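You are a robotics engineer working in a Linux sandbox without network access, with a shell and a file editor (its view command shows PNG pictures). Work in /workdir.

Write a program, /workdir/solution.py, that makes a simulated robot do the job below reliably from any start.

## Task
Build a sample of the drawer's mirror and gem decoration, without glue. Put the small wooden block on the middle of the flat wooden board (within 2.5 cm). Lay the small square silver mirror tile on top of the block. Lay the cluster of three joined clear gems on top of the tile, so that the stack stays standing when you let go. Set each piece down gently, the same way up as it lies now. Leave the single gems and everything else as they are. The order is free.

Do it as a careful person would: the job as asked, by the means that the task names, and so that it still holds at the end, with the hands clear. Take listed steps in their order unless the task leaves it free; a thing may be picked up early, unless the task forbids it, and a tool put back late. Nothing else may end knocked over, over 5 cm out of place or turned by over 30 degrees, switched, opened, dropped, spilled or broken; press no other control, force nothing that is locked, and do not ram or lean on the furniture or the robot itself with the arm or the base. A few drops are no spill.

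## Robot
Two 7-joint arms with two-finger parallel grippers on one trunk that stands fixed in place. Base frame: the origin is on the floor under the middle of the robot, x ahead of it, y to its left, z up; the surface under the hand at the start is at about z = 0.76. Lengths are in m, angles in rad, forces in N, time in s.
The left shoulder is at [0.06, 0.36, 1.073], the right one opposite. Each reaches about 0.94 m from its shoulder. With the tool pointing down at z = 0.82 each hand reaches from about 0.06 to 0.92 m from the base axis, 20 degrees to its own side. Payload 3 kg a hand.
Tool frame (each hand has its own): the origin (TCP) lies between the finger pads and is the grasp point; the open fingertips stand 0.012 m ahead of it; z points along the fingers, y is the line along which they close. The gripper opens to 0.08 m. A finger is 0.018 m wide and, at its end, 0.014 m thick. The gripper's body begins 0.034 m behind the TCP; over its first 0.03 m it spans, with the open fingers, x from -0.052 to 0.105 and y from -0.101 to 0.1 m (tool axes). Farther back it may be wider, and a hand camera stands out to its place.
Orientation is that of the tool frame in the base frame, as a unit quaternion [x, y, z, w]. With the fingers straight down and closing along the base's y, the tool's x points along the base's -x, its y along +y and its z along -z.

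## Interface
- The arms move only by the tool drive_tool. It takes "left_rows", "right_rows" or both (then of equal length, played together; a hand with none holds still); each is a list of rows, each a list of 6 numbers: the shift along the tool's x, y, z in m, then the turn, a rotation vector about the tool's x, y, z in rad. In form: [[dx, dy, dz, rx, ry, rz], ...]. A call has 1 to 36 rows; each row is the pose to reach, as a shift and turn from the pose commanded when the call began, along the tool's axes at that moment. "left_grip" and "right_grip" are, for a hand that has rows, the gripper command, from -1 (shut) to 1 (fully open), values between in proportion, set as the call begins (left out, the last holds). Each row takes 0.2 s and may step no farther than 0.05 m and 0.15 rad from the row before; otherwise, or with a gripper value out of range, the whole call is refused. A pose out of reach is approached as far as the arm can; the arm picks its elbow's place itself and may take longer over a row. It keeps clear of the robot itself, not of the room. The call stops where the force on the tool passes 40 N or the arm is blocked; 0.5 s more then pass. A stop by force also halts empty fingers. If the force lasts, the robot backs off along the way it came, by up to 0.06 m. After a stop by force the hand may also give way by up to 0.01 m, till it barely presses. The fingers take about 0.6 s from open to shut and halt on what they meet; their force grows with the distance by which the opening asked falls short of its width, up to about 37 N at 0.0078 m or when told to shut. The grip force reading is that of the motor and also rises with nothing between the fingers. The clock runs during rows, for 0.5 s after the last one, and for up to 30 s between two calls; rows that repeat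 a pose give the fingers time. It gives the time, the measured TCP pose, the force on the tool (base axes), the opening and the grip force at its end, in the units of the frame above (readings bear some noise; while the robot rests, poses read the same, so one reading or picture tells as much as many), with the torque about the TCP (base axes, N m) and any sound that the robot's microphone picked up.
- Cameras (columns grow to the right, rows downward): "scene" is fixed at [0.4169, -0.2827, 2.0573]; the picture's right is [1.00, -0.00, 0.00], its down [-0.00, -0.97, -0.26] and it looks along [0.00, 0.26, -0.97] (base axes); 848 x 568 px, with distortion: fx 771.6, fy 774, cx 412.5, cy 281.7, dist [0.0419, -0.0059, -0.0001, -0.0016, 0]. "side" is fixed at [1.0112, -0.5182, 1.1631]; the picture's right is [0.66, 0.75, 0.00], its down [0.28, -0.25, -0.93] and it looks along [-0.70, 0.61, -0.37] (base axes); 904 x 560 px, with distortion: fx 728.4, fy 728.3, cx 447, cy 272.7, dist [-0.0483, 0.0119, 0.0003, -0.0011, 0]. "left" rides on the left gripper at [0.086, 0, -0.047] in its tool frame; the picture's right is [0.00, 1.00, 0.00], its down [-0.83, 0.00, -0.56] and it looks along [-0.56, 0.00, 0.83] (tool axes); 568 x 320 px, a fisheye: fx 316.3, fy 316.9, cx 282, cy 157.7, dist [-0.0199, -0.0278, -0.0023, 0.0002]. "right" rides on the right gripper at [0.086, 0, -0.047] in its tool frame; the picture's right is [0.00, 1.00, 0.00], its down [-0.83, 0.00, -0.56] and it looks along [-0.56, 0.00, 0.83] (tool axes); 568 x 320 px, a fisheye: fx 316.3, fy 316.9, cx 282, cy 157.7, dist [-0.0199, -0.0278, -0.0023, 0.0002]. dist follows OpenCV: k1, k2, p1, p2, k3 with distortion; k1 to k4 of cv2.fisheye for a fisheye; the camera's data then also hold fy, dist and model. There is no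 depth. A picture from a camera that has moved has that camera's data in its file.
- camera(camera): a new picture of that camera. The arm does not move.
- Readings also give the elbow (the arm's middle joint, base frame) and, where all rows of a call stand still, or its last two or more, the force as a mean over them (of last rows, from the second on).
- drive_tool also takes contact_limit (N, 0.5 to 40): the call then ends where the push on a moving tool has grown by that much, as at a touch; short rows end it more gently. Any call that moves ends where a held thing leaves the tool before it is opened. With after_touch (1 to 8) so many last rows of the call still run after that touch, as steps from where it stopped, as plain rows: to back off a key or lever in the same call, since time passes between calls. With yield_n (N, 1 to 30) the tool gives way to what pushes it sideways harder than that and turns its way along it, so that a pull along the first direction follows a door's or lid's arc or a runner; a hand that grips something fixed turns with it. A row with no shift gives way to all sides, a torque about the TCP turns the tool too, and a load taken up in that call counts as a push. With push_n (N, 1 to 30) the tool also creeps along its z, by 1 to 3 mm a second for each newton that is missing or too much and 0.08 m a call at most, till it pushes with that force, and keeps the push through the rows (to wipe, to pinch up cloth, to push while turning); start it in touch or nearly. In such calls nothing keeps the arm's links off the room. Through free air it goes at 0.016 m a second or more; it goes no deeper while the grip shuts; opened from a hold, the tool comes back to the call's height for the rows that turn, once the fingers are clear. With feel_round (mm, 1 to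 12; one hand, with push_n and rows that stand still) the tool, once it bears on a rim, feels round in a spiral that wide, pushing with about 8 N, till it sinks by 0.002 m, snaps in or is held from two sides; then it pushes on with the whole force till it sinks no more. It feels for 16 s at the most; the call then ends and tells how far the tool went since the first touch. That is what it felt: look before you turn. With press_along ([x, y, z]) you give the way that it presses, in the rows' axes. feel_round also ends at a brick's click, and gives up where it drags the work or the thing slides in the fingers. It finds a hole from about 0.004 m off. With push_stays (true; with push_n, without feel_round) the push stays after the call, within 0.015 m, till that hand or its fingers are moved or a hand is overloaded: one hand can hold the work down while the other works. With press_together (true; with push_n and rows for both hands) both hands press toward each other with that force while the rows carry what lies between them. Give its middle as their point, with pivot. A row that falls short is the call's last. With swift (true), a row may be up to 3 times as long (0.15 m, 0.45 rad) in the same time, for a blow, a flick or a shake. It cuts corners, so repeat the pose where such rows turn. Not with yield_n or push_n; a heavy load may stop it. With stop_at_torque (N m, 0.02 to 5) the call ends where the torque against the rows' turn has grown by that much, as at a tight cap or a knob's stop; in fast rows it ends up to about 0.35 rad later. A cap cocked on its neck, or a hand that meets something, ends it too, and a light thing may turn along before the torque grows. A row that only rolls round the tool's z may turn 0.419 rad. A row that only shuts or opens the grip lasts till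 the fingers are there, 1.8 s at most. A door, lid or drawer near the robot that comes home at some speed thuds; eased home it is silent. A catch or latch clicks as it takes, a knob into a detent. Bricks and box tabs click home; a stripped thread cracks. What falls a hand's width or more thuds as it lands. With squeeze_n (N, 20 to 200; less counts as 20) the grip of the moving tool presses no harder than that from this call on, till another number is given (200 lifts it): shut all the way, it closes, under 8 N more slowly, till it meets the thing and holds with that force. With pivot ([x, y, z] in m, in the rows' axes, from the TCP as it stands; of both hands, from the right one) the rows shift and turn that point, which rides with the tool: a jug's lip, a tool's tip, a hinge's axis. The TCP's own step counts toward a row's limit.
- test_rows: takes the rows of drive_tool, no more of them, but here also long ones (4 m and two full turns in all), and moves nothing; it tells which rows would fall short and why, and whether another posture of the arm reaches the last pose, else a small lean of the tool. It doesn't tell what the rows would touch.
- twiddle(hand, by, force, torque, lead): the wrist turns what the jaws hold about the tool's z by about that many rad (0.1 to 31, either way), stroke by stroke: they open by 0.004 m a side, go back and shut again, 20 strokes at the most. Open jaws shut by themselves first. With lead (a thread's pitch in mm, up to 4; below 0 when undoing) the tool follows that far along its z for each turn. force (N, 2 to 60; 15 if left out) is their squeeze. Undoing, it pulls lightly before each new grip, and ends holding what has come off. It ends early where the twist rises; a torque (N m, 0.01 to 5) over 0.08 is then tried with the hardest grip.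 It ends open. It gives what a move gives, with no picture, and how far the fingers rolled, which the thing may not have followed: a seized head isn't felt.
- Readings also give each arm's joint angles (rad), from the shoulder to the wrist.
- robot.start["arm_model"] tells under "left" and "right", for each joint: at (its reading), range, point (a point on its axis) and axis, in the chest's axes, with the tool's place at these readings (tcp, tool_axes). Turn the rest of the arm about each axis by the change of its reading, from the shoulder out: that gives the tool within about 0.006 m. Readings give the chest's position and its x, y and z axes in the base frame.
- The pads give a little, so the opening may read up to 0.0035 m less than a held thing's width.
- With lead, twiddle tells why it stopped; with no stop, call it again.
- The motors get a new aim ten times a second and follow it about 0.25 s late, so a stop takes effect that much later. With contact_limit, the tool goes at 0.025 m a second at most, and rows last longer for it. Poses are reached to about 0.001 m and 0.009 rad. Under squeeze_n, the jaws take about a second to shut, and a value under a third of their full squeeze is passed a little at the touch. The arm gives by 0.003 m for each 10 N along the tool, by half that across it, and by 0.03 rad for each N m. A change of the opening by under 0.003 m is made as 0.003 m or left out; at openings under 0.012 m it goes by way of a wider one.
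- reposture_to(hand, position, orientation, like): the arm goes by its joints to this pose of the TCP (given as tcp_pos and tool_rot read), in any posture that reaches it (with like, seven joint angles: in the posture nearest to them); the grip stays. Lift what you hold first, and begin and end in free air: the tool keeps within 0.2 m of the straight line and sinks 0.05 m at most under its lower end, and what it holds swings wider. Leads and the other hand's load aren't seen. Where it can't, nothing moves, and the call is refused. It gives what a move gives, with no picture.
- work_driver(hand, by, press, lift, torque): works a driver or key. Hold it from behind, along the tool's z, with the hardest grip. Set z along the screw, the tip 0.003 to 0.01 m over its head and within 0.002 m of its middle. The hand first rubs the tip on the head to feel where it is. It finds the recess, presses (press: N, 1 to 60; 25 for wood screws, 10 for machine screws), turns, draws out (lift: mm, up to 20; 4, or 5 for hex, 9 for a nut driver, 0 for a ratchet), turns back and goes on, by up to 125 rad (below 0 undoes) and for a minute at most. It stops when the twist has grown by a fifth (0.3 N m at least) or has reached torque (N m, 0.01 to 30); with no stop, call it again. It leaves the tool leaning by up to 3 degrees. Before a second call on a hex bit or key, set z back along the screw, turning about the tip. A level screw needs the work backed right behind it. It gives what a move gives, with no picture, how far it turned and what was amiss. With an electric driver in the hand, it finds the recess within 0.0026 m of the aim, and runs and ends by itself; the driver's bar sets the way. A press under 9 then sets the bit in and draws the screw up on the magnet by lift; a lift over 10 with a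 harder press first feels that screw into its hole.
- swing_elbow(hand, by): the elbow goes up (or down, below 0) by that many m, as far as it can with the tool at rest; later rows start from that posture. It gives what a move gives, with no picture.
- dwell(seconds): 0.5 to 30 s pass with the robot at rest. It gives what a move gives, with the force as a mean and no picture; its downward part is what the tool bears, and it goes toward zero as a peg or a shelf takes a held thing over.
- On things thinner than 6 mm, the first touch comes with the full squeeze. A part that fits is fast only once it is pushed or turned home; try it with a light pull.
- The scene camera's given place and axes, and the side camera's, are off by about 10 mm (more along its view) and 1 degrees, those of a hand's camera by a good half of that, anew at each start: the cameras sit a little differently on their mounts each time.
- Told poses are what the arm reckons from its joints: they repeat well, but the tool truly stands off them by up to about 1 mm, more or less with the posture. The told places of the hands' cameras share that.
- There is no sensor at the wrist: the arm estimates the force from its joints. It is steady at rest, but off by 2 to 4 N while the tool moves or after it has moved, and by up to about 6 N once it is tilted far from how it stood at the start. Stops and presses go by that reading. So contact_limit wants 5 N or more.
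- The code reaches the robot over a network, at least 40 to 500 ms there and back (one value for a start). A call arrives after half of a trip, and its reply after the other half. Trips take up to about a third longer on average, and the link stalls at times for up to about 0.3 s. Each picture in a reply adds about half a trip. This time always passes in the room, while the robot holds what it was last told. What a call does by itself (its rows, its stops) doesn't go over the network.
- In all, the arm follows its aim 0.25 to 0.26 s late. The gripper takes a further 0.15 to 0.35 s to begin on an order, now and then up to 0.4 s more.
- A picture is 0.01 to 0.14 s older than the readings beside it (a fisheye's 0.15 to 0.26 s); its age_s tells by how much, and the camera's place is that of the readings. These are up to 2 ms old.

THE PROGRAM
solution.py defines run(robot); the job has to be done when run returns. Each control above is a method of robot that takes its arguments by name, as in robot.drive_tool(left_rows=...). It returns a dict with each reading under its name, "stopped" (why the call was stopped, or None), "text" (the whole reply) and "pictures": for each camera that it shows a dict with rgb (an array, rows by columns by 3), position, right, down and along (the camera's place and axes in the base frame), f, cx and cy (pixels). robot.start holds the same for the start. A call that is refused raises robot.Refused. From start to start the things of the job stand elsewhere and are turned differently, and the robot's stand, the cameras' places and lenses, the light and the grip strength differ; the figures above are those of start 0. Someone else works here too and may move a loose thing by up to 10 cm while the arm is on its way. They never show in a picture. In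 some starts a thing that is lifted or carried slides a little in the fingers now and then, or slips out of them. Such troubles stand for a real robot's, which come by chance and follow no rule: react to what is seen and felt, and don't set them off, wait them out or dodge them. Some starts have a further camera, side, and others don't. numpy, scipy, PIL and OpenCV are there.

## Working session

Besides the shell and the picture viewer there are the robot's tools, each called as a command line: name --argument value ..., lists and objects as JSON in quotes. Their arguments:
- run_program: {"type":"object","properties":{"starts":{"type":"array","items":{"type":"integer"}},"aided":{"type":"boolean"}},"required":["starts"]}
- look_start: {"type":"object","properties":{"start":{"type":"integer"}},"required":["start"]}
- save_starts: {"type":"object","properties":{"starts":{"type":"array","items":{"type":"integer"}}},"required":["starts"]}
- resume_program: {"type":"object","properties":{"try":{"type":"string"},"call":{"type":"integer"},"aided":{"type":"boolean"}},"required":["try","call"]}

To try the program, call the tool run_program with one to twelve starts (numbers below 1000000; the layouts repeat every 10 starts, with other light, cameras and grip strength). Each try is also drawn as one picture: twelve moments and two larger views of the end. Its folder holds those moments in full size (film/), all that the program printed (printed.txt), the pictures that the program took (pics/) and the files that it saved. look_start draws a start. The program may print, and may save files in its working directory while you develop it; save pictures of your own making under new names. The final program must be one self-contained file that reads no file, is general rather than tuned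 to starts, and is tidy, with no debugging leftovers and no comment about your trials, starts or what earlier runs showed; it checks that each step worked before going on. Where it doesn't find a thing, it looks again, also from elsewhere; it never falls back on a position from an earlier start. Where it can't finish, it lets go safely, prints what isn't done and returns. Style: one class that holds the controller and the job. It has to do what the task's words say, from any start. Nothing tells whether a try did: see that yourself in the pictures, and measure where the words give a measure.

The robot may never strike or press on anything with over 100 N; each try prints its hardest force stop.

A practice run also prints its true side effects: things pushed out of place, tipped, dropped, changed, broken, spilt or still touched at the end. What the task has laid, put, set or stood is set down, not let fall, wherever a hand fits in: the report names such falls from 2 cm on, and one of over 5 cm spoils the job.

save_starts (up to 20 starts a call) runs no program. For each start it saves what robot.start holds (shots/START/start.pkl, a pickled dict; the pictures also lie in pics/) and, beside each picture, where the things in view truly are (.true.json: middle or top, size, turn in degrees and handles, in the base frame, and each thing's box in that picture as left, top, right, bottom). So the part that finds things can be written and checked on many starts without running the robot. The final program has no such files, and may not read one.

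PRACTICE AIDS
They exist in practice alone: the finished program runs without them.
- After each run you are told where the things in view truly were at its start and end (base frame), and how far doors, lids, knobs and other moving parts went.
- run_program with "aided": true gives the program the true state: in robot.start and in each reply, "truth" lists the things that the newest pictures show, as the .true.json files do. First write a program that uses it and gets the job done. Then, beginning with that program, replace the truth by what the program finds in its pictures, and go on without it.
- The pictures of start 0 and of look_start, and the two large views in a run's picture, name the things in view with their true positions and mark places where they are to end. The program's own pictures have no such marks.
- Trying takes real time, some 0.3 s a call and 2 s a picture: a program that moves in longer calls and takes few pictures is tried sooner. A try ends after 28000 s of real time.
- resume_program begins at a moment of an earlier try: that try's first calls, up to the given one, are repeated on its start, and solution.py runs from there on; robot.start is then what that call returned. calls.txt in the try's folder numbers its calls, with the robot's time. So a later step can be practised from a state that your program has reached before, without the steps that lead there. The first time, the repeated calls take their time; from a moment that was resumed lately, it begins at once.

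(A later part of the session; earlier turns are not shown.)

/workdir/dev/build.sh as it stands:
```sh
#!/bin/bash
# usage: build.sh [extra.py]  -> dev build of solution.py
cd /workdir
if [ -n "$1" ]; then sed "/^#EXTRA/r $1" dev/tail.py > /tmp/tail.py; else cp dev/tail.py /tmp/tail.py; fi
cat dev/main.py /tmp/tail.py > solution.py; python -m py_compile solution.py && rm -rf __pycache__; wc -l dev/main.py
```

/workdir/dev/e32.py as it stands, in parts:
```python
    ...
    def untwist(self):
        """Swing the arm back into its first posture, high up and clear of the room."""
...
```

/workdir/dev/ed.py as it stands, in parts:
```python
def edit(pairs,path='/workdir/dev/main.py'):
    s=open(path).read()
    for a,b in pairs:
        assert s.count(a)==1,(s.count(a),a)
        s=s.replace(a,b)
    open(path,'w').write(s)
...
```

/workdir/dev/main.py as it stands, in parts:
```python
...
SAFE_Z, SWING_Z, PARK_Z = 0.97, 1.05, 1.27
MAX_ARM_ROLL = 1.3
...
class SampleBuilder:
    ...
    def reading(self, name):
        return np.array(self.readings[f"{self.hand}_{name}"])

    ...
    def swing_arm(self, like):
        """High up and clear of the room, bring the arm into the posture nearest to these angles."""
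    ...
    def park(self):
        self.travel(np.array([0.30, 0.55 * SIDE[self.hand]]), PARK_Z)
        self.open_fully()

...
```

```bash
cd /workdir; sed -n 420,830p dev/main.py
```

```text
    @staticmethod
    def sample(image, pixels):
        flat = pixels.reshape(-1, 2).astype(np.float32)
        padded = np.pad(flat, ((0, -len(flat) % 512), (0, 0))).reshape(-1, 512, 2)
        values = cv2.remap(image, padded, None, cv2.INTER_LINEAR).reshape(-1, *image.shape[2:])
        return values[:len(flat)].reshape(*pixels.shape[:-1], *image.shape[2:])

    @staticmethod
    def slopes(view, blur):
        """Colour steps along the picture's columns and rows, at this blur in pixels."""
        blur = 2 ** (np.round(2 * np.log2(max(blur, 0.7))) / 2)
        if blur not in view.slopes:
            soft = cv2.GaussianBlur(view.colour, (0, 0), blur) * np.float32(1.25 * np.hypot(blur, 1))
            view.slopes[blur] = [cv2.Sobel(soft, -1, *way, ksize=1) for way in ((1, 0), (0, 1))]
        return view.slopes[blur]

    def mean_at(self, view, image, points):
        """Mean of the image over the visible ones of each set of points."""
        pixels = self.project(view, points)
        seen = self.sample(view.free, pixels) > 0.99
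        return (self.sample(image, pixels) * seen).sum(-1) / np.maximum(seen.sum(-1), 1)

    def top_view(self, view, centre, reach, cell, z):
        """The picture laid flat at height z: places, their colour, and which are visible."""
        counts = np.round(np.broadcast_to(reach, 2) / cell).astype(int)
        x, y = np.meshgrid(*[c + cell * np.arange(-n, n + 1) for c, n in zip(centre, counts)])
        places = np.dstack([x, y, np.full_like(x, z)])
        pixels = self.project(view, places)
        seen = (self.sample(view.free, pixels) > 0.99).astype(np.float32)
        return places[..., :2], self.sample(view.colour, pixels), seen

    @staticmethod
    def woodiness(colour):
        warm = np.clip((colour[..., 1] - 0.1) / 0.25, 0, 1)
        return warm * np.clip((colour[..., 0] + 1.15) / 0.4, 0, 1)

    @staticmethod
    def mean_over(values, seen, shape):
        kernel = shape.astype(np.float32) / shape.sum()
        total, share = (cv2.filter2D(image, -1, kernel, borderType=cv2.BORDER_CONSTANT)
                        for image in (values * seen, seen))
        return total / np.maximum(share, 0.5)

    @staticmethod
    def peaks(score, places, count, apart):
        """Indices of the highest scores that lie apart from each other."""
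        score, found = score.copy(), []
        for _ in range(count):
            found.append(np.unravel_index(score.argmax(), score.shape))
            score[np.linalg.norm(places - places[found[-1]], axis=-1) < apart] = -np.inf
        return found

    # ---------------------------------------------------------------- seeing the board

    def board_guesses(self, view, centre, reach, count):
        """Poses at which a board-sized patch of light wood stands out from its surroundings."""
        cell = 0.004
        places, colour, seen = self.top_view(view, centre, np.add(reach, 0.13), cell, BOARD_TOP)
        wood = np.sqrt(self.woodiness(colour)) * np.exp(1.5 * np.minimum(colour[..., 0] + 0.1, 0))
        window = np.dstack(np.meshgrid(*[cell * np.arange(-34, 35)] * 2))
        yaws, scores = np.radians(np.arange(0, 180, 5)), []
        for yaw in yaws:
            out = (abs(self.turned(window, -yaw)) - BOARD_HALF).max(-1)
            scores.append(self.mean_over(wood, seen, out < 0)
                          - self.mean_over(wood, seen, (out > 0) & (out < 0.02)))
        best, turn = np.max(scores, 0), np.argmax(scores, 0)
        best[(abs(places - centre) > reach).any(-1)] = -1
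        return [np.r_[places[i], yaws[turn[i]]] for i in self.peaks(best, places, count, 0.12)]

    def board_rim(self, view, pose, slack):
        """Rays to where the wood ends near the board's rim, their sides, and the sides in view."""
        counts = (20, 36, 20, 36)
        normals, half = self.heading(pose[2] + np.arange(4) * np.pi / 2), np.tile(BOARD_HALF, 2)
        side = np.repeat(np.arange(4), counts)
        along = np.concatenate([np.linspace(-0.92, 0.92, n) for n in counts]) * half[side - 1]
        rim = pose[:2] + normals[side] * half[side, None] + normals[side - 1] * along[:, None]
        steps = np.arange(-slack - 0.003, slack + 0.003, 0.0002)
        xy = rim[:, None] + steps[:, None] * normals[side, None]
        points = np.dstack([xy, np.full(xy.shape[:2], BOARD_TOP)])
        pixels = self.project(view, points)
        yellow = self.sample(cv2.GaussianBlur(view.yellow, (0, 0), 0.8), pixels)
        yellow = cv2.GaussianBlur(yellow, (13, 1), 2)
        seen = self.sample(cv2.erode(view.free, np.ones((7, 7))), pixels)[:, 4:-4] > 0.99
        drop = (yellow[:, :-8] - yellow[:, 8:]) * seen
        at = drop.argmax(1)
        good = (drop.max(1) > 12) & (at > 5) & (at < drop.shape[1] - 6)
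        rays = (points[np.arange(len(at)), at + 4][good] - view.origin) @ view.axes.T
        return rays, side[good], side[seen.all(1)]

    def rim_misfit(self, view, pose, rim):
        rays, side = rim[0] @ view.axes, rim[1]
        xy = view.origin[:2] + rays[:, :2] * (BOARD_TOP - view.origin[2]) / rays[:, 2:]
        return ((xy - pose[:2]) * self.heading(pose[2] + side * np.pi / 2)).sum(1) - BOARD_HALF[side % 2]

    def solve_board(self, views, rims, pose, mount=None):
        """The board's pose that fits the rims best; given a first guess of it, the mount as well."""
        def misfits(unknowns):
            if mount is not None:
                for view in views:
                    self.remount(view, unknowns[3:])
            errors = [self.rim_misfit(view, unknowns[:3], rim) / 0.0005 for view, rim in zip(views, rims)]
            return np.concatenate([*errors, (unknowns[:3] - pose) * [20, 20, 2], unknowns[3:] / 0.008])

        start = pose if mount is None else np.r_[pose, mount]
        unknowns = least_squares(misfits, start, loss="soft_l1", x_scale=0.01).x
        misfits(unknowns)
        return unknowns[:3], None if mount is None else unknowns[3:]

    def fit_board(self, view, pose):
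        """The pose that best fits the rim near this one, and the rim points found on each side."""
        mount = None if view.camera in self.mounts else np.zeros(6)
        for slack in (0.018, 0.008, 0.003):
            rim = self.board_rim(view, pose, slack)
            pose, mount = self.solve_board([view], [rim], pose, mount)
        on_rim = abs(self.rim_misfit(view, pose, rim)) < 0.002
        return pose, np.bincount(rim[1][on_rim], minlength=4)

    def spot_board(self, view, centre):
        """The board's pose if at least three of its sides show near centre."""
        pose, support = self.fit_board(view, self.board_guesses(view, centre, 0.16, 1)[0])
        return pose if np.sort(support)[1] >= 6 and support.sum() >= 45 else None

    def board_moved(self, view):
        """Check the board against its known pose, and follow it if it has left that."""
        _, found, in_view = self.board_rim(view, self.board, 0.004)
        found, in_view = np.bincount(found, minlength=4), np.bincount(in_view, minlength=4)
        if (found >= 0.4 * in_view - 2).all():
            return False
        guesses = (self.board, self.board_guesses(view, self.board[:2], 0.12, 1)[0])
        pose, support = max((self.fit_board(view, guess) for guess in guesses),
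                            key=lambda fit: fit[1].sum())
        change = np.r_[pose[:2] - self.board[:2], BOARD_HALF[0] * self.wrap(pose[2] - self.board[2], np.pi)]
        if support.sum() < found.sum() + 6 or np.linalg.norm(change) < 0.01:
            return False
        self.set_board(pose)
        return True

    def set_board(self, pose):
        if self.board is not None:
            self.shift_stack(pose[:2] - self.board[:2])
        self.board = pose

    def calibrate(self, board):
        """Find how the hand's camera truly sits from several views of the board."""
        views, rims = [], []
        for shift, z, yaw in (((-0.03, 0.08), 0.95, 0.0), ((-0.03, -0.08), 0.95, 0.0),
                              ((-0.01, 0.02), 0.93, -1.0), ((-0.01, -0.02), 0.93, 1.0), (0, 0.86, 0.0)):
            view = self.look_from(board[:2] + shift, z, yaw)
            pose = self.spot_board(view, board[:2])
            if pose is not None:
                board = np.r_[pose[:2], board[2] + self.wrap(pose[2] - board[2], np.pi)]
                views.append(view)
                rims.append(self.board_rim(view, board, 0.003))
        if len(views) < 4:
            return False
        mount = np.zeros(6)
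        for _ in range(3):
            board, mount = self.solve_board(views, rims, board, mount)
            errors = [self.rim_misfit(view, board, rim) for view, rim in zip(views, rims)]
            rims = [self.board_rim(view, board, 0.002) for view in views]
        if any(len(error) < 30 or np.median(abs(error)) > 0.001 for error in errors):
            return False
        self.mounts[self.hand] = mount
        self.set_board(board)
        return True

    # ---------------------------------------------------------------- seeing the pieces

    def square_score(self, slopes, half, cell):
        """How well the four edges of a square show around each place of a top view."""
        window = np.dstack(np.meshgrid(*[cell * np.arange(-10, 11)] * 2))
        size, best = slopes[0].shape[1::-1], 0
        for yaw in np.radians(np.arange(0, 90, 10)):
            weakness = 0
            for angle in (yaw, yaw + np.pi / 2):
                cos, sin = self.heading(angle).astype(np.float32)
                u, v = np.moveaxis(self.turned(window, -angle), 2, 0)
                line = (np.exp(-2 * (u / cell) ** 2) * (abs(v) < 0.009)).astype(np.float32)
                line /= line.sum()
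                across = cv2.filter2D(slopes[0] * cos + slopes[1] * sin, -1, line)
                along = cv2.filter2D(np.linalg.norm(slopes[1] * cos - slopes[0] * sin, axis=2), -1, line)
                edge = cv2.dilate(np.linalg.norm(across, axis=2) - 0.7 * along, np.ones((2, 2)))
                edge = np.log1p(np.clip(edge, 0, 0.2) / 0.01)
                for reach in (-half / cell, half / cell):
                    shift = np.array([[1, 0, reach * cos], [0, 1, reach * sin]])
                    weakness = weakness + 1 / (0.2 + cv2.warpAffine(edge, shift, size))
            best = np.maximum(best, 1.25 / weakness)
        return best

    def candidates(self, view, piece, centre, reach, count):
        """Points of the picture that look most like the top of the piece."""
        cell = 0.0015 if view.camera == "scene" else 0.001
        z = TABLE + 0.004 + HEIGHT[piece]
        places, colour, seen = self.top_view(view, centre, np.add(reach, 0.04), cell, z)
        seen = cv2.erode(seen, np.ones((5, 5)))
        soft = cv2.GaussianBlur(colour, (0, 0), 0.8)
        slopes = [cv2.Sobel(soft, -1, *way, ksize=1) * seen[..., None] for way in ((1, 0), (0, 1))]
        wood, grain = self.woodiness(colour), np.clip(np.hypot(*slopes)[..., 0] / 0.12, 0, 1)
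        radius = np.hypot(*np.meshgrid(*[np.arange(-0.039, 0.0391, cell)] * 2))

        def ring(values, inner, outer):
            return self.mean_over(values, seen, (radius >= inner) & (radius < outer))

        if piece == "block":
            score = ring(wood, 0, 0.009) - 0.5 * ring(wood, 0.027, 0.037) - 0.5
            score += 0.7 * self.square_score(slopes, 0.011, cell) - 0.5 * ring(grain, 0.027, 0.037)
        elif piece == "tile":
            busy = np.maximum(grain, colour[..., 0] < -0.9)
            warm, blue = (np.interp(colour[..., 1], span, ends).astype(np.float32)
                          for span, ends in (((0.25, 0.4), (0, 1)), ((-0.3, -0.1), (1, 0))))
            score = self.square_score(slopes, 0.011, cell) - 0.3 * ring(grain, 0, 0.007)
            score -= 0.8 * ring(busy, 0.02, 0.032) + 0.5 * (ring(warm, 0, 0.009) + ring(blue, 0, 0.032))
        else:
            score = ring(grain * (1 - 0.7 * wood), 0, 0.018) - ring(grain, 0.026, 0.038)
        score[(abs(places - centre) > reach).any(-1) | (seen < 1)] = -1
        return [np.r_[places[i], z] for i in self.peaks(score, places, count, 0.025)]

    def edge_match(self, view, model, poses, blur):
        """For each pose, how clearly the model's edges show there, from 0 to 1."""
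        edges = self.placed(model, poses)
        sight = view.origin - edges[:, :, 0]
        facing = ((edges[:, :, 2:] - poses[:, None, None, :3]) * sight[:, :, None]).sum(-1).max(-1)
        ends = self.project(view, edges[:, :, :2])
        run = ends[:, :, 1] - ends[:, :, 0]
        length = np.linalg.norm(run, axis=-1) + 1e-6
        count = 2 if len(model) > 20 else 4
        shares = (np.arange(count, dtype=np.float32) + 0.5) / count
        pixels = ends[:, :, :1] + run[:, :, None] * shares[:, None]
        scale = view.lens["f"] / np.linalg.norm(view.origin - poses[0, :3])
        dx, dy = (self.sample(slope, pixels).mean(2) for slope in self.slopes(view, blur * scale))
        step = np.linalg.norm(dx * run[..., 1:] - dy * run[..., :1], axis=-1) / length
        strength = np.log1p(np.minimum(step, 0.5) / 0.03) / np.log1p(0.5 / 0.03)
        hidden = (self.sample(view.telling, pixels) < 0.99).mean(2)
        strength += np.minimum(2 * hidden, 1) * (0.3 - strength)
        weight = (facing > 0.05 * np.linalg.norm(sight, axis=-1)) * np.minimum(length / (0.008 * scale), 1)
        return (strength * weight).sum(1) / np.maximum(weight.sum(1), 1e-6)

    def gem_grain(self, view, poses, radius, z, blur=0.0):
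        """For each pose of the cluster, how busy the picture is on a ring round each gem's axis."""
        scale = view.lens["f"] / np.linalg.norm(view.origin - poses[0, :3])
        grain = cv2.GaussianBlur(view.grain, (0, 0), max(0.5, blur * scale))
        return self.mean_at(view, grain, self.placed(self.gem_rings(radius, z, 1.75).reshape(-1, 3), poses))

    def match(self, view, piece, poses, blur, model=None):
        """For each pose, how well the picture shows the piece there, from about 0 to 1."""
        model = self.outlines[piece] if model is None else model
        score = self.edge_match(view, model, poses, blur)
        if piece == "cluster":
            outer, inner, around = (self.gem_grain(view, poses, radius, z, blur)
                                    for radius, z in ((0.008, 0.002), (0.004, 0.004), (0.0135, 0.001)))
            score = (score + (outer + inner) / 2 - around) / 2
            if piece not in self.last_held:
                return score
            # Once handled, it may lie face down and show the plain backs of its gems.
            backs = self.edge_match(view, model + 0.005 * UP, poses, blur)
            return np.maximum(score, backs - 0.1 - self.gem_grain(view, poses, 0.005, HEIGHT[piece]))
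        face = self.placed(self.face_points(piece), poses)
        woodier = self.mean_at(view, view.warmth - WOOD_WARMTH, face)
        wrong = -woodier if piece == "block" else woodier
        return score - np.clip(5 * wrong, 0, 0.6)

    def fit(self, view, piece, guess, reach):
        """Score and pose of the best match within reach of the guess."""
        def around(centre, count, step, turns):
            shifts = step * np.arange(-count, count + 1)
            grid = centre + np.stack(np.meshgrid(shifts, shifts, 0, turns, 0, 0), -1).reshape(-1, 6)
            return self.seated(piece, grid) if loose else grid

        loose = guess[2] <= BOARD_TOP
        if loose and piece != "block" and self.built:
            for mask in (view.free, view.telling):
                self.blank(mask, view, "block", self.where["block"])
        poses = around(guess, round(reach / 0.0015), 0.0015, np.arange(0, SYMMETRY[piece], 0.131))
        scores = self.match(view, piece, poses, 0.001)
        fits = []
        for i in self.peaks(scores, poses * [1, 1, 0, 0.01, 0, 0], 3, 0.0028):
            pose = poses[i]
            for step, blur in ((0.0006, 0.0005), (0.0002, 0.0003)):
                near = around(pose, 2, step, np.arange(-2, 3) * step / 0.014)
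                near_scores = self.match(view, piece, near, blur)
                pose = near[near_scores.argmax()]
            fits.append((near_scores.max(), pose))
        score, pose = max(fits, key=lambda fit: fit[0])
        from_afar = view.origin[2] - pose[2] > 0.13
        return score - from_afar * self.doubt(view, piece, pose), pose

    def doubt(self, view, piece, pose):
        """How much speaks for a look-alike: clutter around it, or a pattern on a plain face."""
        busy = np.linalg.norm(np.hypot(*self.slopes(view, 1.0)), axis=2)
        around = view.telling.copy()
        for name, known in [*self.where.items(), (piece, pose)]:
            self.blank(around, view, name, known)
        radii = np.linspace(0, 0.014, 5) + (0.026 if piece == "cluster" else 0.021)
        ring = (radii[:, None, None] * self.heading(np.arange(36) * np.pi / 18)).reshape(-1, 2)
        pixels = self.project(view, pose[:3] + np.pad(ring, ((0, 0), (0, 1))))
        seen = self.sample(around, pixels) > 0.99
        clutter = (self.sample(busy, pixels)[seen] > 0.12).sum() / max(seen.sum(), 1)
        pattern = 0.0
        if piece != "cluster":
            face = self.placed(self.face_points(piece), pose[None])
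            pattern = self.mean_at(view, (busy > 0.15).astype(np.float32), face)[0]
        return 1.2 * max(clutter - 0.05, 0) + 0.6 * max(pattern - 0.2, 0)

    def resting_poses(self, view, piece, top):
        """The ways the piece can lie on the table or the board with its top seen at this point."""
        poses = []
        for level, way in ((TABLE, 1), (BOARD_TOP, -1)):
            share = (level + HEIGHT[piece] - view.origin[2]) / (top[2] - view.origin[2])
            xy = (view.origin + share * (top - view.origin))[:2]
            reached = np.linalg.norm(xy - SHOULDER[self.hand]) < FULL_REACH
            if reached and way * self.outside_board(xy) > -0.004:
                poses.append(np.r_[xy, level, 0, 0, 0])
        return poses

    def spot(self, view, piece, centre, reach):
        """Poses at which the picture may show the piece, the likeliest first."""
        fits = [self.fit(view, piece, guess, 0.006)
                for top in self.candidates(view, piece, centre, reach, 3)
                for guess in self.resting_poses(view, piece, top)]
        fits.sort(key=lambda fit: -fit[0])
        return [pose for score, pose in fits if score > FAINT_MATCH][:3]

    def confirm(self, piece, guess, outlooks, least=GOOD_MATCH, seen=()):
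        """Look at the guessed piece from each (shift, height, yaw) till two sightings agree.

        Gives the last view, with the piece's pose in it, or None.
        """
        seen = list(seen)
        for shift, z, yaw in outlooks:
            view = self.look_from(guess[:2] + shift, z, yaw)
            score, view.pose = self.fit(view, piece, guess, 0.009)
            if score > least:
                if any(np.linalg.norm(view.pose[:2] - other[:2]) < 0.005 for other in seen):
                    return view
                seen.append(view.pose)
        return None

    def close_in(self, piece, guess, yaw):
        """Check from both sides that the guessed piece lies low, then look at it from close by."""
        high = [(self.turned([-0.01, aside], yaw), SAFE_Z, yaw) for aside in (0.045, -0.045)]
        view = self.confirm(piece, guess, high, FAINT_MATCH)
        if view is None:
            return None
        close = [(0, guess[2] + height, yaw + turn) for height, turn in ((0.14, 0), (0.10, 0), (0.12, -0.7))]
        return self.confirm(piece, view.pose, close, seen=[view.pose])

    # ---------------------------------------------------------------- searching

    def sweep(self):
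        """Places from which the hand cameras together see the whole work area."""
        places = [np.array([x, y]) for x in (0.46, 0.62, 0.33, 0.76) for y in (0.13, 0.40)]
        for side in (SIDE[self.hand], -SIDE[self.hand]):
            yield from (xy * [1, side] for xy in places)

    def survey(self):
        self.park()
        self.scene = self.look("scene")

    def find_board(self):
        """Find the board, and calibrate the working hand's camera on it if that is still to do."""
        def lookouts():
            if self.board is not None:
                yield from [self.board[:2]] * 2
                self.survey()
            yield from (pose[:2] for pose in self.board_guesses(self.scene, WORK_CENTRE, WORK_REACH, 3))
            yield from self.sweep()

        for xy in lookouts():
            self.choose_hand(xy)
            try:
                pose = self.spot_board(self.look_from(xy - [0.03, 0], SAFE_Z), xy)
                if pose is not None and self.hand in self.mounts:
                    return self.set_board(pose)
                if pose is not None and self.calibrate(pose):
                    return None
            except RuntimeError as trouble:
                print(f"Looking for the board: {trouble}.")
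        raise LookupError("the board was not found")

    def lookouts(self, piece):
        """Places and hand yaws from which to look for a piece, the most promising first."""
        for top in self.candidates(self.scene, piece, WORK_CENTRE, WORK_REACH, 4):
            yield top[:2], 0.0
        for yaw in (0.0, 0.8):
            yield from ((xy, yaw) for xy in self.sweep())

    def search(self, piece, lookouts):
        """Go from lookout to lookout till the piece is seen from close by; gives that view or None."""
        for xy, yaw in lookouts:
            self.choose_hand(xy, self.board[:2])
            if self.hand not in self.mounts:
                self.find_board()
            try:
                view = self.look_from(xy - 0.03 * self.heading(yaw), SAFE_Z, yaw)
                for guess in self.spot(view, piece, xy + 0.025 * self.heading(yaw), 0.16):
                    close = self.close_in(piece, guess, yaw)
                    if close is not None:
                        self.where[piece] = close.pose
                        return close
            except RuntimeError as trouble:
                print(f"Looking for the {piece}: {trouble}.")
        return None

    def find(self, piece):
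        """A close view of the piece: on the stack, where it last was, or anywhere."""
        if piece in self.where:
            last = self.where[piece][:2]
            view = self.see_on_stack(piece) or self.search(piece, [(last, yaw) for yaw in (0.0, 1.2, -1.2)])
            if view is not None:
                return view
            if self.built and np.linalg.norm(last - self.stack_middle()) < 0.06:
```

```bash
cd /workdir; sed -n 830,1230p dev/main.py
```

```text
            if self.built and np.linalg.norm(last - self.stack_middle()) < 0.06:
                loose = [name for name in PIECES[self.built:] if name in self.last_held]
                self.in_the_way, self.built = [*PIECES[self.built - 1::-1], *loose], 0
                raise RuntimeError(f"the {piece} may be leaning on the stack, which has to come down")
            self.survey()
        view = self.search(piece, self.lookouts(piece))
        if view is None:
            raise LookupError(f"the {piece} was not found")
        return view

    # ---------------------------------------------------------------- picking up

    def grasp_option(self, piece, pose, yaw, shift):
        """A grasp at this hand yaw, shifted along the finger width, with the room that it has."""
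        across = self.turned(self.rim_points(piece, pose)[:, :2] - pose[:2], -yaw)[:, 1]
        middle, half = (across.max() + across.min()) / 2, np.ptp(across) / 2
        xy = pose[:2] + self.turned([shift, middle], yaw)
        finger = np.dstack(np.meshgrid(np.linspace(-0.009, 0.009, 10), half + np.linspace(0, 0.021, 12)))
        swept = xy + self.turned(np.r_[finger, -finger], yaw)
        level = self.ground(pose) + GRASP_HEIGHT[piece]
        return SimpleNamespace(
            xy=xy, yaw=yaw, shift=shift, opening=2 * half + 0.010, offset=-np.array([shift, middle]),
            swept=swept, room=self.clearance(swept, level, piece))

    def plan_grasp(self, view, piece, pose):
        """The best square grasp; failing that, one that only serves to move the piece into the open."""
        def cost(grasp):
            landing = grasp.swept[np.tile(np.arange(12) > 1, 2)].reshape(-1, 2)
            clutter = self.mean_at(view, (view.grain > 0.5).astype(np.float32),
                                   np.c_[landing, np.full(len(landing), pose[2])])
            blocked = sum(np.linalg.norm(xy - pose[:2]) < 0.01 and abs(self.wrap(yaw - grasp.yaw, np.pi)) < 0.3
                          for xy, yaw in self.failed_grasps)
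            return (abs(grasp.yaw) + 8 * clutter + 3 * blocked + 200 * abs(grasp.shift)
                    - 500 * min(grasp.room, 0.004))

        spacing = GRASP_SPACING[piece]
        yaws = self.wrap(pose[3] + np.pi / 2, spacing) + spacing * np.arange(-2, 3)
        options = [self.grasp_option(piece, pose, yaw, 0.0) for yaw in yaws if abs(yaw) < 1.7]
        options = [grasp for grasp in options if grasp.room > 0.0015]
        square = bool(options) and not pose[4:].any()
        if not options or not square and piece != "block":
            options = [self.grasp_option(piece, pose, yaw, shift)
                       for yaw in np.radians(np.arange(-90, 91, 5)) for shift in np.linspace(-0.012, 0.012, 13)]
        grasp = min(options, key=cost)
        grasp.square = square
        return grasp

    def pick(self, piece, view):
        """Take the piece that this view shows; tells whether it sits square in the fingers."""
        pose = self.where[piece]
        grasp = self.plan_grasp(view, piece, pose)
        self.failed_grasps.append((pose[:2], grasp.yaw))
        standing = [other[2] + HEIGHT[name] for name, other in self.where.items()
                    if np.linalg.norm(other[:2] - pose[:2]) < 0.08]
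        self.travel(grasp.xy, max(pose[2] + 0.04, max(standing) + FINGERTIP + 0.008), grasp.yaw)
        score, closer = self.fit(self.look(), piece, pose, 0.006)
        if score < FAINT_MATCH:
            raise RuntimeError(f"the {piece} is no longer where it was")
        change = np.r_[closer[:3] - pose[:3], 0.015 * self.wrap(closer[3] - pose[3], SYMMETRY[piece])]
        if grasp.square and score > GOOD_MATCH and np.linalg.norm(change) < 0.003:
            pose = self.where[piece] = closer
            yaw = grasp.yaw + self.wrap(pose[3] + np.pi / 2 - grasp.yaw, GRASP_SPACING[piece])
            grasp = self.grasp_option(piece, pose, yaw, 0.0)
            grasp.square = True
        self.set_opening(grasp.opening)
        self.move(np.r_[grasp.xy, self.position[2]], grasp.yaw)

        depth = FINGERTIP + GRASP_HEIGHT[piece]
        z = self.ground(pose) + depth
        if piece == "block" or pose[2] > BOARD_TOP:
            self.move(np.r_[grasp.xy, z + 0.0003], step=0.002, contact_limit=7)
        elif self.feel_down(z, 0.002) is None:
            raise RuntimeError(f"the fingers did not come down beside the {piece}")
        self.close_on(piece)
        self.failed_grasps.pop()
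        self.held = SimpleNamespace(piece=piece, offset=grasp.offset, yaw=pose[3] - grasp.yaw, depth=depth)
        return grasp.square and self.reading("width") < WIDTH[piece] + 0.003

    # ---------------------------------------------------------------- carrying and setting down

    def held_pose(self):
        held = self.held
        return np.r_[self.position[:2] + self.turned(held.offset, self.aim.yaw),
                     self.position[2] - held.depth, held.yaw + self.aim.yaw, 0, 0]

    def move_piece(self, xy, level, yaw=None, lean=None):
        """Carry the held piece so that its middle comes to xy and its underside to level."""
        held = self.held
        offset = self.turned(held.offset, self.aim.yaw if yaw is None else yaw)
        try:
            self.move(np.r_[xy - offset, level + held.depth], yaw, lean, step=0.02, settle=0)
        finally:
            self.check_hold()

    def check_hold(self):
        piece = self.held.piece
        self.where[piece] = self.held_pose()
        self.last_held[piece] = self.held_pose()[:2]
        if not self.gripping():
            self.held = None
            raise RuntimeError(f"the {piece} slipped out of the fingers")

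    def measure_slide(self, view):
        """See how far the piece has slid: the block down the fingers, the others across them."""
        held, pose = self.held, self.held_pose()
        edges = self.outlines[held.piece]
        if held.piece != "cluster":
            edges = edges[abs(self.turned(edges[:, 1, :2] - edges[:, 0, :2], held.yaw)[:, 1]) > 0.005]
        if held.piece == "block":
            slides, way = np.arange(-0.003, 0.0121, 0.0004), -UP
        else:
            slides, way = np.arange(-0.012, 0.0121, 0.0004), np.r_[self.heading(self.aim.yaw), 0]
        view.telling = view.free
        scores = self.match(view, held.piece, pose + np.outer(slides, np.pad(way, (0, 3))), 0.0005, edges)
        slide = slides[(scores - 5 * abs(slides)).argmax()]
        if held.piece == "block":
            held.depth += max(slide, 0)
        else:
            held.offset = held.offset + [slide, 0]

    def carry_block(self):
        """Take the block to the board's middle, with a look before and after the board's rim."""
        self.move_piece(self.held_pose()[:2], CARRY_LEVEL)
        for _ in range(8):
            path = np.linspace(self.held_pose()[:2], self.board[:2], 200)
            gaps = self.outside_board(path)
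            marks = [mark for mark in (0.025, -0.015) if gaps[0] > mark + 0.008]
            self.move_piece(path[np.argmax(gaps < marks[0])] if marks else path[-1], CARRY_LEVEL, 0.0)
            view = self.look()
            self.board_moved(view)
            self.measure_slide(view)
            if np.linalg.norm(self.held_pose()[:2] - self.board[:2]) < 0.005:
                return
            if self.held.depth > FINGERTIP + GRASP_HEIGHT["block"] + 0.0055:
                raise RuntimeError("the block slid down in the fingers")
        raise RuntimeError("the middle of the board was not reached")

    def carry_to_stack(self):
        """Take the held piece to just above the stack, with a look at both on the way.

        It goes low and round the stack to its far side, where the camera has both in view.
        """
        piece, below = self.held.piece, PIECES[self.built - 1]
        above = GOAL_LEVEL[piece] + CLEARANCE
        start = self.held_pose()[:2] - self.stack_middle()
        level = CARRY_LEVEL if np.linalg.norm(start) > 0.06 else above
        side = np.copysign(1, start[1])
        self.move_piece(self.held_pose()[:2], level)
        if level < above and start[0] < 0.05:
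            if abs(start[1]) < 0.06:
                self.move_piece(self.stack_middle() + [start[0], 0.07 * side], level)
            self.move_piece(self.stack_middle() + [0.05, 0.07 * side], level, 0.0)
        self.move_piece(self.stack_middle() + [0.05, 0.025 * side], level, 0.0)
        view = self.look()
        moved = self.board_moved(view)
        score, pose = self.fit(view, below, self.where[below], 0.006)
        if score > GOOD_MATCH:
            self.shift_stack(pose[:2] - self.where[below][:2])
        elif moved or below not in self.overlooked:
            self.overlooked.add(below)
            self.set_aside()
            raise RuntimeError(f"the {below} was not seen in its place")
        if level < above:
            self.move_piece(self.held_pose()[:2], above)
        self.move_piece(self.stack_middle(), above)
        self.measure_slide(self.look())
        self.move_piece(self.stack_middle(), above - 0.003)

    def set_down(self, level, leeway):
        """Lower the held piece and let go of it if it comes to rest within leeway of level."""
        touch = self.feel_down(level + self.held.depth, leeway)
        self.check_hold()
        if touch is None:
            return False
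        if self.held.piece == "tile":
            # A fingertip may bear on the block as well, and would drag it along as it opens.
            self.drive(self.position + [0, 0, 0.001])
        self.held = None
        self.withdraw()
        return True

    def withdraw(self):
        """Open a little and rise clear of whatever is between the fingers."""
        if self.aim.opening < FULL_OPENING:
            self.set_opening(max(self.reading("width"), self.aim.opening) + 0.008)
        self.drive(self.position + [0, 0, 0.035], step=0.007, settle=0)

    def free_corner(self, near):
        """The nearest corner of the board that has room for the held piece."""
        corners = self.board[:2] + self.turned(CORNERS * [0.068, 0.026], self.board[2])
        return min(corners, key=lambda xy: np.linalg.norm(xy - near)
                   - 10 * min(self.clearance(xy, BOARD_TOP, self.held.piece), 0.04))

    def set_aside(self):
        """Lay the held piece on a corner of the board."""
        piece, here = self.held.piece, self.held_pose()
        corner = self.free_corner(here[:2])
        path = np.linspace(here[:2], corner, 20)
        tops = [pose[2] + HEIGHT[name] + CLEARANCE for name, pose in self.where.items()
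                if name != piece and self.outside_piece(name, path).min() < 0.04]
        level = max(here[2], CARRY_LEVEL, *tops)
        self.move_piece(here[:2], level)
        self.move_piece(corner, level)
        if level > BOARD_TOP + 0.02:
            self.move_piece(corner, BOARD_TOP + 0.02)
        if not self.set_down(BOARD_TOP, 0.012):
            raise RuntimeError("the corner of the board was not felt")

    def let_go(self):
        """After a failed step: set down what is still held and lift the hand clear."""
        if self.held is not None and self.gripping():
            self.feel_down(TABLE + self.held.depth, 0.016)
            self.where[self.held.piece] = self.held_pose()
        self.held = None
        if self.position[2] < TABLE + 0.08:
            self.withdraw()

    # ---------------------------------------------------------------- setting things right

    def upside_down(self, view, piece):
        """Whether the tile shows its dark back, or the cluster the plain backs of its gems."""
        poses = self.where[piece][None]
        if piece == "tile":
            bevel = self.outlines[piece][:, :2].mean(1) * [0.95, 0.95, 1]
            return self.mean_at(view, view.colour[..., 0], self.placed(bevel, poses))[0] < -0.9
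        return piece == "cluster" and self.gem_grain(view, poses, 0.005, HEIGHT[piece])[0] < 0.35

    def gauge_block(self):
        """Feel the block's width both ways; if it lies on its side, the yaw along its length."""
        pose = self.where["block"]
        if pose[4:].any():
            return None
        for yaw in self.wrap(pose[3] + np.array([0, np.pi / 2]), np.pi):
            self.travel(pose[:2], pose[2] + 0.05, yaw)
            self.set_opening(HEIGHT["block"] + 0.014)
            self.move(pose[:3] + (FINGERTIP + GRASP_HEIGHT["block"]) * UP, step=0.002, contact_limit=7)
            self.close_on("block")
            width = self.reading("width")
            self.withdraw()
            if width > WIDTH["block"] + 0.0005:
                return self.wrap(yaw + np.pi / 2, np.pi)
        return None

    def stand_up(self, yaw):
        """Take the fallen block with the hand leaning one way, and lay it aside leaning the other.

        It lies along yaw, and its top is the end that points away from where it left the fingers.
        """
        pose = self.where["block"]
        top_ahead = (pose[:2] - self.last_held["block"]) @ self.heading(yaw) > 0
        first, last = np.outer((0.70, -0.38) if top_ahead else (-0.38, 0.70),
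                               np.r_[self.heading(yaw + np.pi / 2), 0])
        grip = pose[:3] + 0.016 * UP + Rotation.from_rotvec(first).apply(FINGERTIP * UP)
        self.travel(grip[:2], grip[2] + 0.04, yaw)
        self.set_opening(WIDTH["block"] + 0.012)
        self.move(self.position, lean=first)
        self.move(grip, step=0.002, contact_limit=7)
        self.close_on("block")
        self.held = SimpleNamespace(piece="block", offset=np.zeros(2), yaw=0.0, depth=0.028)
        self.move_piece(grip[:2], CARRY_LEVEL)
        self.move_piece(self.free_corner(SHOULDER[self.hand]), CARRY_LEVEL)
        self.move_piece(self.held_pose()[:2], CARRY_LEVEL, lean=last)
        self.set_aside()

    def point_across(self, place, gap, yaw=None, **options):
        """Point the hand level at the other arm, with its fingertips this far short of a place."""
        side = SIDE[self.hand]
        self.move(place + [0, side * (FINGERTIP + gap), 0], yaw, np.array([-side * np.pi / 2, 0, 0]), **options)

    def turn_over(self):
        """Let the other hand take the held piece from below, and lay it aside the other way up."""
        held, holder = self.held, self.hand
        empty = next(hand for hand in SIDE if hand != holder)
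        self.move_piece(self.held_pose()[:2], SAFE_Z - held.depth)
        self.move_piece(MEETING[:2], SAFE_Z - held.depth, 0.0)
        try:
            self.point_across(MEETING, 0.0)
            self.hand = empty
            middle = MEETING + [held.offset[0], 0, -SIDE[holder] * held.offset[1]]
            self.travel(MEETING[:2] + [0, 0.2 * SIDE[empty]], SAFE_Z, SIDE[empty] * np.pi / 2)
            self.point_across(middle, 0.03)
            self.set_opening(WIDTH[held.piece] + 0.018)
            self.point_across(middle, -HEIGHT[held.piece] - 0.0015, step=0.003, contact_limit=8)
            self.close_on(held.piece)
            holder, empty, held.offset = empty, holder, np.zeros(2)
        finally:
            self.hand = empty
            self.set_opening(self.reading("width") + 0.012)
            self.point_across(MEETING, 0.2)
            self.park()
            self.hand = holder
            self.move(self.position, 0.0, np.zeros(3))
        self.set_aside()

    def clear_away(self, piece):
        """Get a piece off the middle of the board."""
        view = self.find(piece)
        if np.linalg.norm(self.where[piece][:2] - self.board[:2]) < 0.04:
            self.pick(piece, view)
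            self.set_aside()
        self.in_the_way.remove(piece)

    # ---------------------------------------------------------------- the job

    def in_place(self, piece):
        pose = self.where[piece]
        return (abs(pose[2] - GOAL_LEVEL[piece]) < 0.001
                and np.linalg.norm(pose[:2] - self.stack_middle()) < TOLERANCE[piece])

    def see_on_stack(self, piece):
        """If the piece was last at the stack, a close view that shows it there at its height."""
        if piece not in self.where or np.linalg.norm(self.where[piece][:2] - self.stack_middle()) > 0.025:
            return None
        z = GOAL_LEVEL[piece]
        view = self.confirm(piece, np.r_[self.where[piece][:2], z, 0, 0, 0], (
            (0, z + 0.06, 0.0), (0, z + 0.10, 0.9), (0, z + 0.10, -0.9), ((0.04, 0), z + 0.14, 0.0)))
        if view is None:
            self.where[piece][2] = BOARD_TOP
        else:
            self.where[piece] = view.pose
        return view

    def take_stock(self):
        """After a failed step: find the board again and see how much of the stack still stands."""
        self.find_board()
        if self.see_on_stack(PIECES[self.built]) is None:
            while self.built and self.see_on_stack(PIECES[self.built - 1]) is None:
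                self.built -= 1

    def lay(self, piece):
        """One attempt at getting the next piece into its place and seeing it there."""
        view = self.find(piece)
        handled = piece in self.last_held
        upside_down = handled and self.upside_down(view, piece)
        if upside_down or not self.in_place(piece):
            lengthwise = self.gauge_block() if handled and piece == "block" else None
            if lengthwise is not None:
                return self.stand_up(lengthwise)
            if not self.pick(piece, view):
                return self.set_aside()
            if upside_down:
                return self.turn_over()
            if piece == "block":
                self.carry_block()
            else:
                self.carry_to_stack()
            if not self.set_down(GOAL_LEVEL[piece], 0.008 if piece == "block" else 0.0025):
                self.set_aside()
                raise RuntimeError(f"the {piece} met no support at the right height")
            view = self.see_on_stack(piece)
            if view is None:
                raise RuntimeError(f"the {piece} is not where it was set down")
        if self.board_moved(view):
            raise RuntimeError("the board has moved")
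        if self.in_place(piece):
            self.built += 1
        return None

    def build(self):
        self.hand = "right"
        self.park()
        self.hand = "left"
        self.survey()
        self.find_board()
        in_doubt = False
        for _ in range(MAX_ROUNDS):
            try:
                if in_doubt:
                    self.take_stock()
                    in_doubt = False
                if self.in_the_way:
                    self.clear_away(self.in_the_way[0])
                else:
                    self.lay(PIECES[self.built])
            except RuntimeError as trouble:
                print(f"Trying again: {trouble}.")
                self.let_go()
                in_doubt = True
            if self.built == len(PIECES):
                return

    def run(self):
        try:
            self.build()
        except (LookupError, RuntimeError, self.robot.Refused) as trouble:
            print(f"Giving up: {trouble}.")
        try:
            self.let_go()
            self.park()
        except (RuntimeError, self.robot.Refused) as trouble:
            print(f"The hand could not be parked: {trouble}.")
        if self.built == len(PIECES):
            print("Done: block, tile and cluster stand stacked on the middle of the board.")
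        else:
            print(f"Not done: the {', '.join(PIECES[self.built:])} could not be put in place.")


def run(robot):
    SampleBuilder(robot).run()
```

run_program --starts '[72]' --aided true

```text
start 72: the program ran to its end; ended at 188 s after 66 calls; force stops 0; side effects: none; picture: runs/030_start72/film.png
truly, at the start (base frame, m): wooden block middle [0.584, 0.368, 0.772], turned -97.0 degrees; trial board middle [0.673, 0.028, 0.764], turned 162.0 degrees; mirror tile middle [0.657, -0.335, 0.761], turned 90.0 degrees; gem cluster middle [0.748, 0.151, 0.763], turned 76.0 degrees; clear gem middle [0.878, 0.313, 0.767], turned -137.0 degrees; clear gem middle [0.886, 0.338, 0.767], turned 154.0 degrees; clear gem middle [0.899, 0.297, 0.767], turned -8.0 degrees; white dish middle [0.905, 0.325, 0.773], turned -90.0 degrees; clear gem middle [0.907, 0.321, 0.767], turned -133.0 degrees; clear gem middle [0.914, 0.343, 0.767], turned -67.0 degrees; clear gem middle [0.935, 0.327, 0.767], turned -128.0 degrees; black gem middle [0.882, 0.455, 0.767], turned 67.0 degrees; orange gem middle [0.88, 0.492, 0.767], turned 91.0 degrees
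truly, at the end (base frame, m): wooden block middle [0.584, 0.368, 0.772], turned -97.0 degrees; trial board middle [0.673, 0.028, 0.764], turned 162.0 degrees; mirror tile middle [0.657, -0.335, 0.761], turned 90.0 degrees; gem cluster middle [0.748, 0.151, 0.763], turned 76.0 degrees
0.8 -0.8 left 0.32 -0.37 the left hand does not reach [ 0.32 -0.37  0.82]w 1 (row 1: the arm would meet the other arm; short by 0.0 m and 0.105 rad) 0.8>-0.6 0
0.8 -0.8 left 0.29 -0.32 the left hand does not reach [ 0.29 -0.32  0.82]w 1 (row 1: the arm would meet the other arm; short by 0.0 m and 0.105 rad) -0.6>-0.4 0
0.8 -0.8 left 0.3 -0.39 the left hand does not reach [ 0.3  -0.39  0.82]w 1 (row 1: the arm would meet the other arm; short by 0.0 m and 0.105 rad) -0.2>-0.4 0
0.8 -0.8 1.5 -1.5 left 0.32 0.32 ok -0.7>1.7 1
[-1.868 -1.075  0.581  2.182  0.534  1.904 -1.374] [0.1749 0.1389 1.2841]
right 0.32 -0.37 the right hand does not reach [0.32 0.37 0.97]ow 1 (row 1: the arm would meet the other arm; short by 0.04 m and 0.0 rad) 0.0>-1.0 0
right 0.29 -0.32 the right hand does not reach [0.29 0.32 0.97]ow 1 (row 1: the arm would meet the other arm; short by 0.039 m and 0.0 rad) 0.0>-1.0 0
right 0.3 -0.39 the right hand does not reach [0.3  0.39 0.97]ow 1 (row 1: the arm would meet the other arm; short by 0.037 m and 0.0 rad) 0.0>-1.0 0
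0.8 -0.8 1.5 -1.5 right 0.32 0.32 ok -1.0>1.7 1
[-0.853 -0.763  0.108  2.232  0.077  1.67  -0.764] [-0.038 -0.234  1.358]
Not done: the block, tile, cluster could not be put in place.
calls 67 pics 1 cpu 0
```

```bash
cd /workdir/dev; cat ed.py; python - <<'E'
from ed import edit
edit([('''    def travel(self, xy, z, yaw=0.0):
''','''    def untwist(self):
        """Bring the elbow upright if it lies far to one side and nothing is held."""
        if abs(self.reading("joint angles")[2]) > MAX_ARM_ROLL and self.held is None:
            self.swing_arm(self.robot.start[f"{self.hand}_joint angles"])

    def travel(self, xy, z, yaw=0.0):
'''),
('''        twisted = abs(self.reading("joint angles")[2]) > MAX_ARM_ROLL
        if twisted and not cramped and z >= SAFE_Z and self.held is None:
            self.swing_arm(self.robot.start[f"{self.hand}_joint angles"])
''','''        if not cramped and z >= SAFE_Z:
            self.untwist()
'''),
('''    def park(self):
''','''    def park(self):
        self.untwist()
''')])
E
./build.sh; grep -n "untwist" main.py; cat tail.py
```

```text
def edit(pairs,path='/workdir/dev/main.py'):
    s=open(path).read()
    for a,b in pairs:
        assert s.count(a)==1,(s.count(a),a)
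        s=s.replace(a,b)
    open(path,'w').write(s)
def method(name,new,path='/workdir/dev/main.py'):
    """replace a whole method (decorators stay)"""
    import re
    s=open(path).read()
    m=re.search(r'^    def %s\(.*?(?=^\n    (?:def|@|# ---)|^\n\ndef )'%name,s,re.S|re.M); assert m,name
    open(path,'w').write(s[:m.start()]+new.strip('\n')+'\n'+s[m.end():])
1233 dev/main.py
259:    def untwist(self):
272:            self.untwist()
324:        self.untwist()


# ======== development only ========
from collections import Counter
import pickle as _pickle, sys as _sys, time as _time, traceback as _tb
class _Rec:
    def __init__(s, robot):
        s.r = robot; s.start = robot.start; s.Refused = robot.Refused; s.log = [('start', {}, dict(robot.start))]; s.notes = []
    def _call(s, name, k):
        f = _sys._getframe(2); chain = []
        while f and len(chain) < 9:
            if 'self' in f.f_locals and f.f_code.co_name not in ('send', 'drive', 'run', 'build', 'look_from'): chain.append(f.f_code.co_name)
            f = f.f_back
        o = getattr(s.r, name)(**k); s.log.append(('/'.join(chain[::-1]), k, dict(o))); return o
    def drive_tool(s, **k): return s._call('drive_tool', k)
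    def camera(s, **k): return s._call('camera', k)
    def reposture_to(s, **k): return s._call('reposture_to', k)
class _Dev(SampleBuilder):
    def note(s, *a): s.robot.notes.append((len(s.robot.log) - 1,) + a)
    def fit(s, view, piece, guess, reach):
        r = super().fit(view, piece, guess, reach); s.note('fit', _sys._getframe(1).f_code.co_name, piece, r[0], r[1].copy()); return r
    def measure_slide(s, view):
        super().measure_slide(view); s.note('held', '', s.held.piece, 0, s.held_pose())
    def calibrate(s, board):
        r = super().calibrate(board); s.note('cal', s.hand, r, s.mounts.get(s.hand), s.board); return r
    def board_moved(s, view):
        r = super().board_moved(view); s.note('board', '', r, 0, s.board.copy()); return r
#EXTRA
def run(robot):
    rec = _Rec(robot); t = _time.process_time()
    try: _Dev(rec).run()
    except Exception: print(_tb.format_exc())
    finally:
        _pickle.dump((rec.log, rec.notes), open('rec.pkl', 'wb'))
        print('calls', len(rec.log), 'pics', sum('camera' in k for _, k, _ in rec.log), 'cpu %.0f' % (_time.process_time() - t))
```

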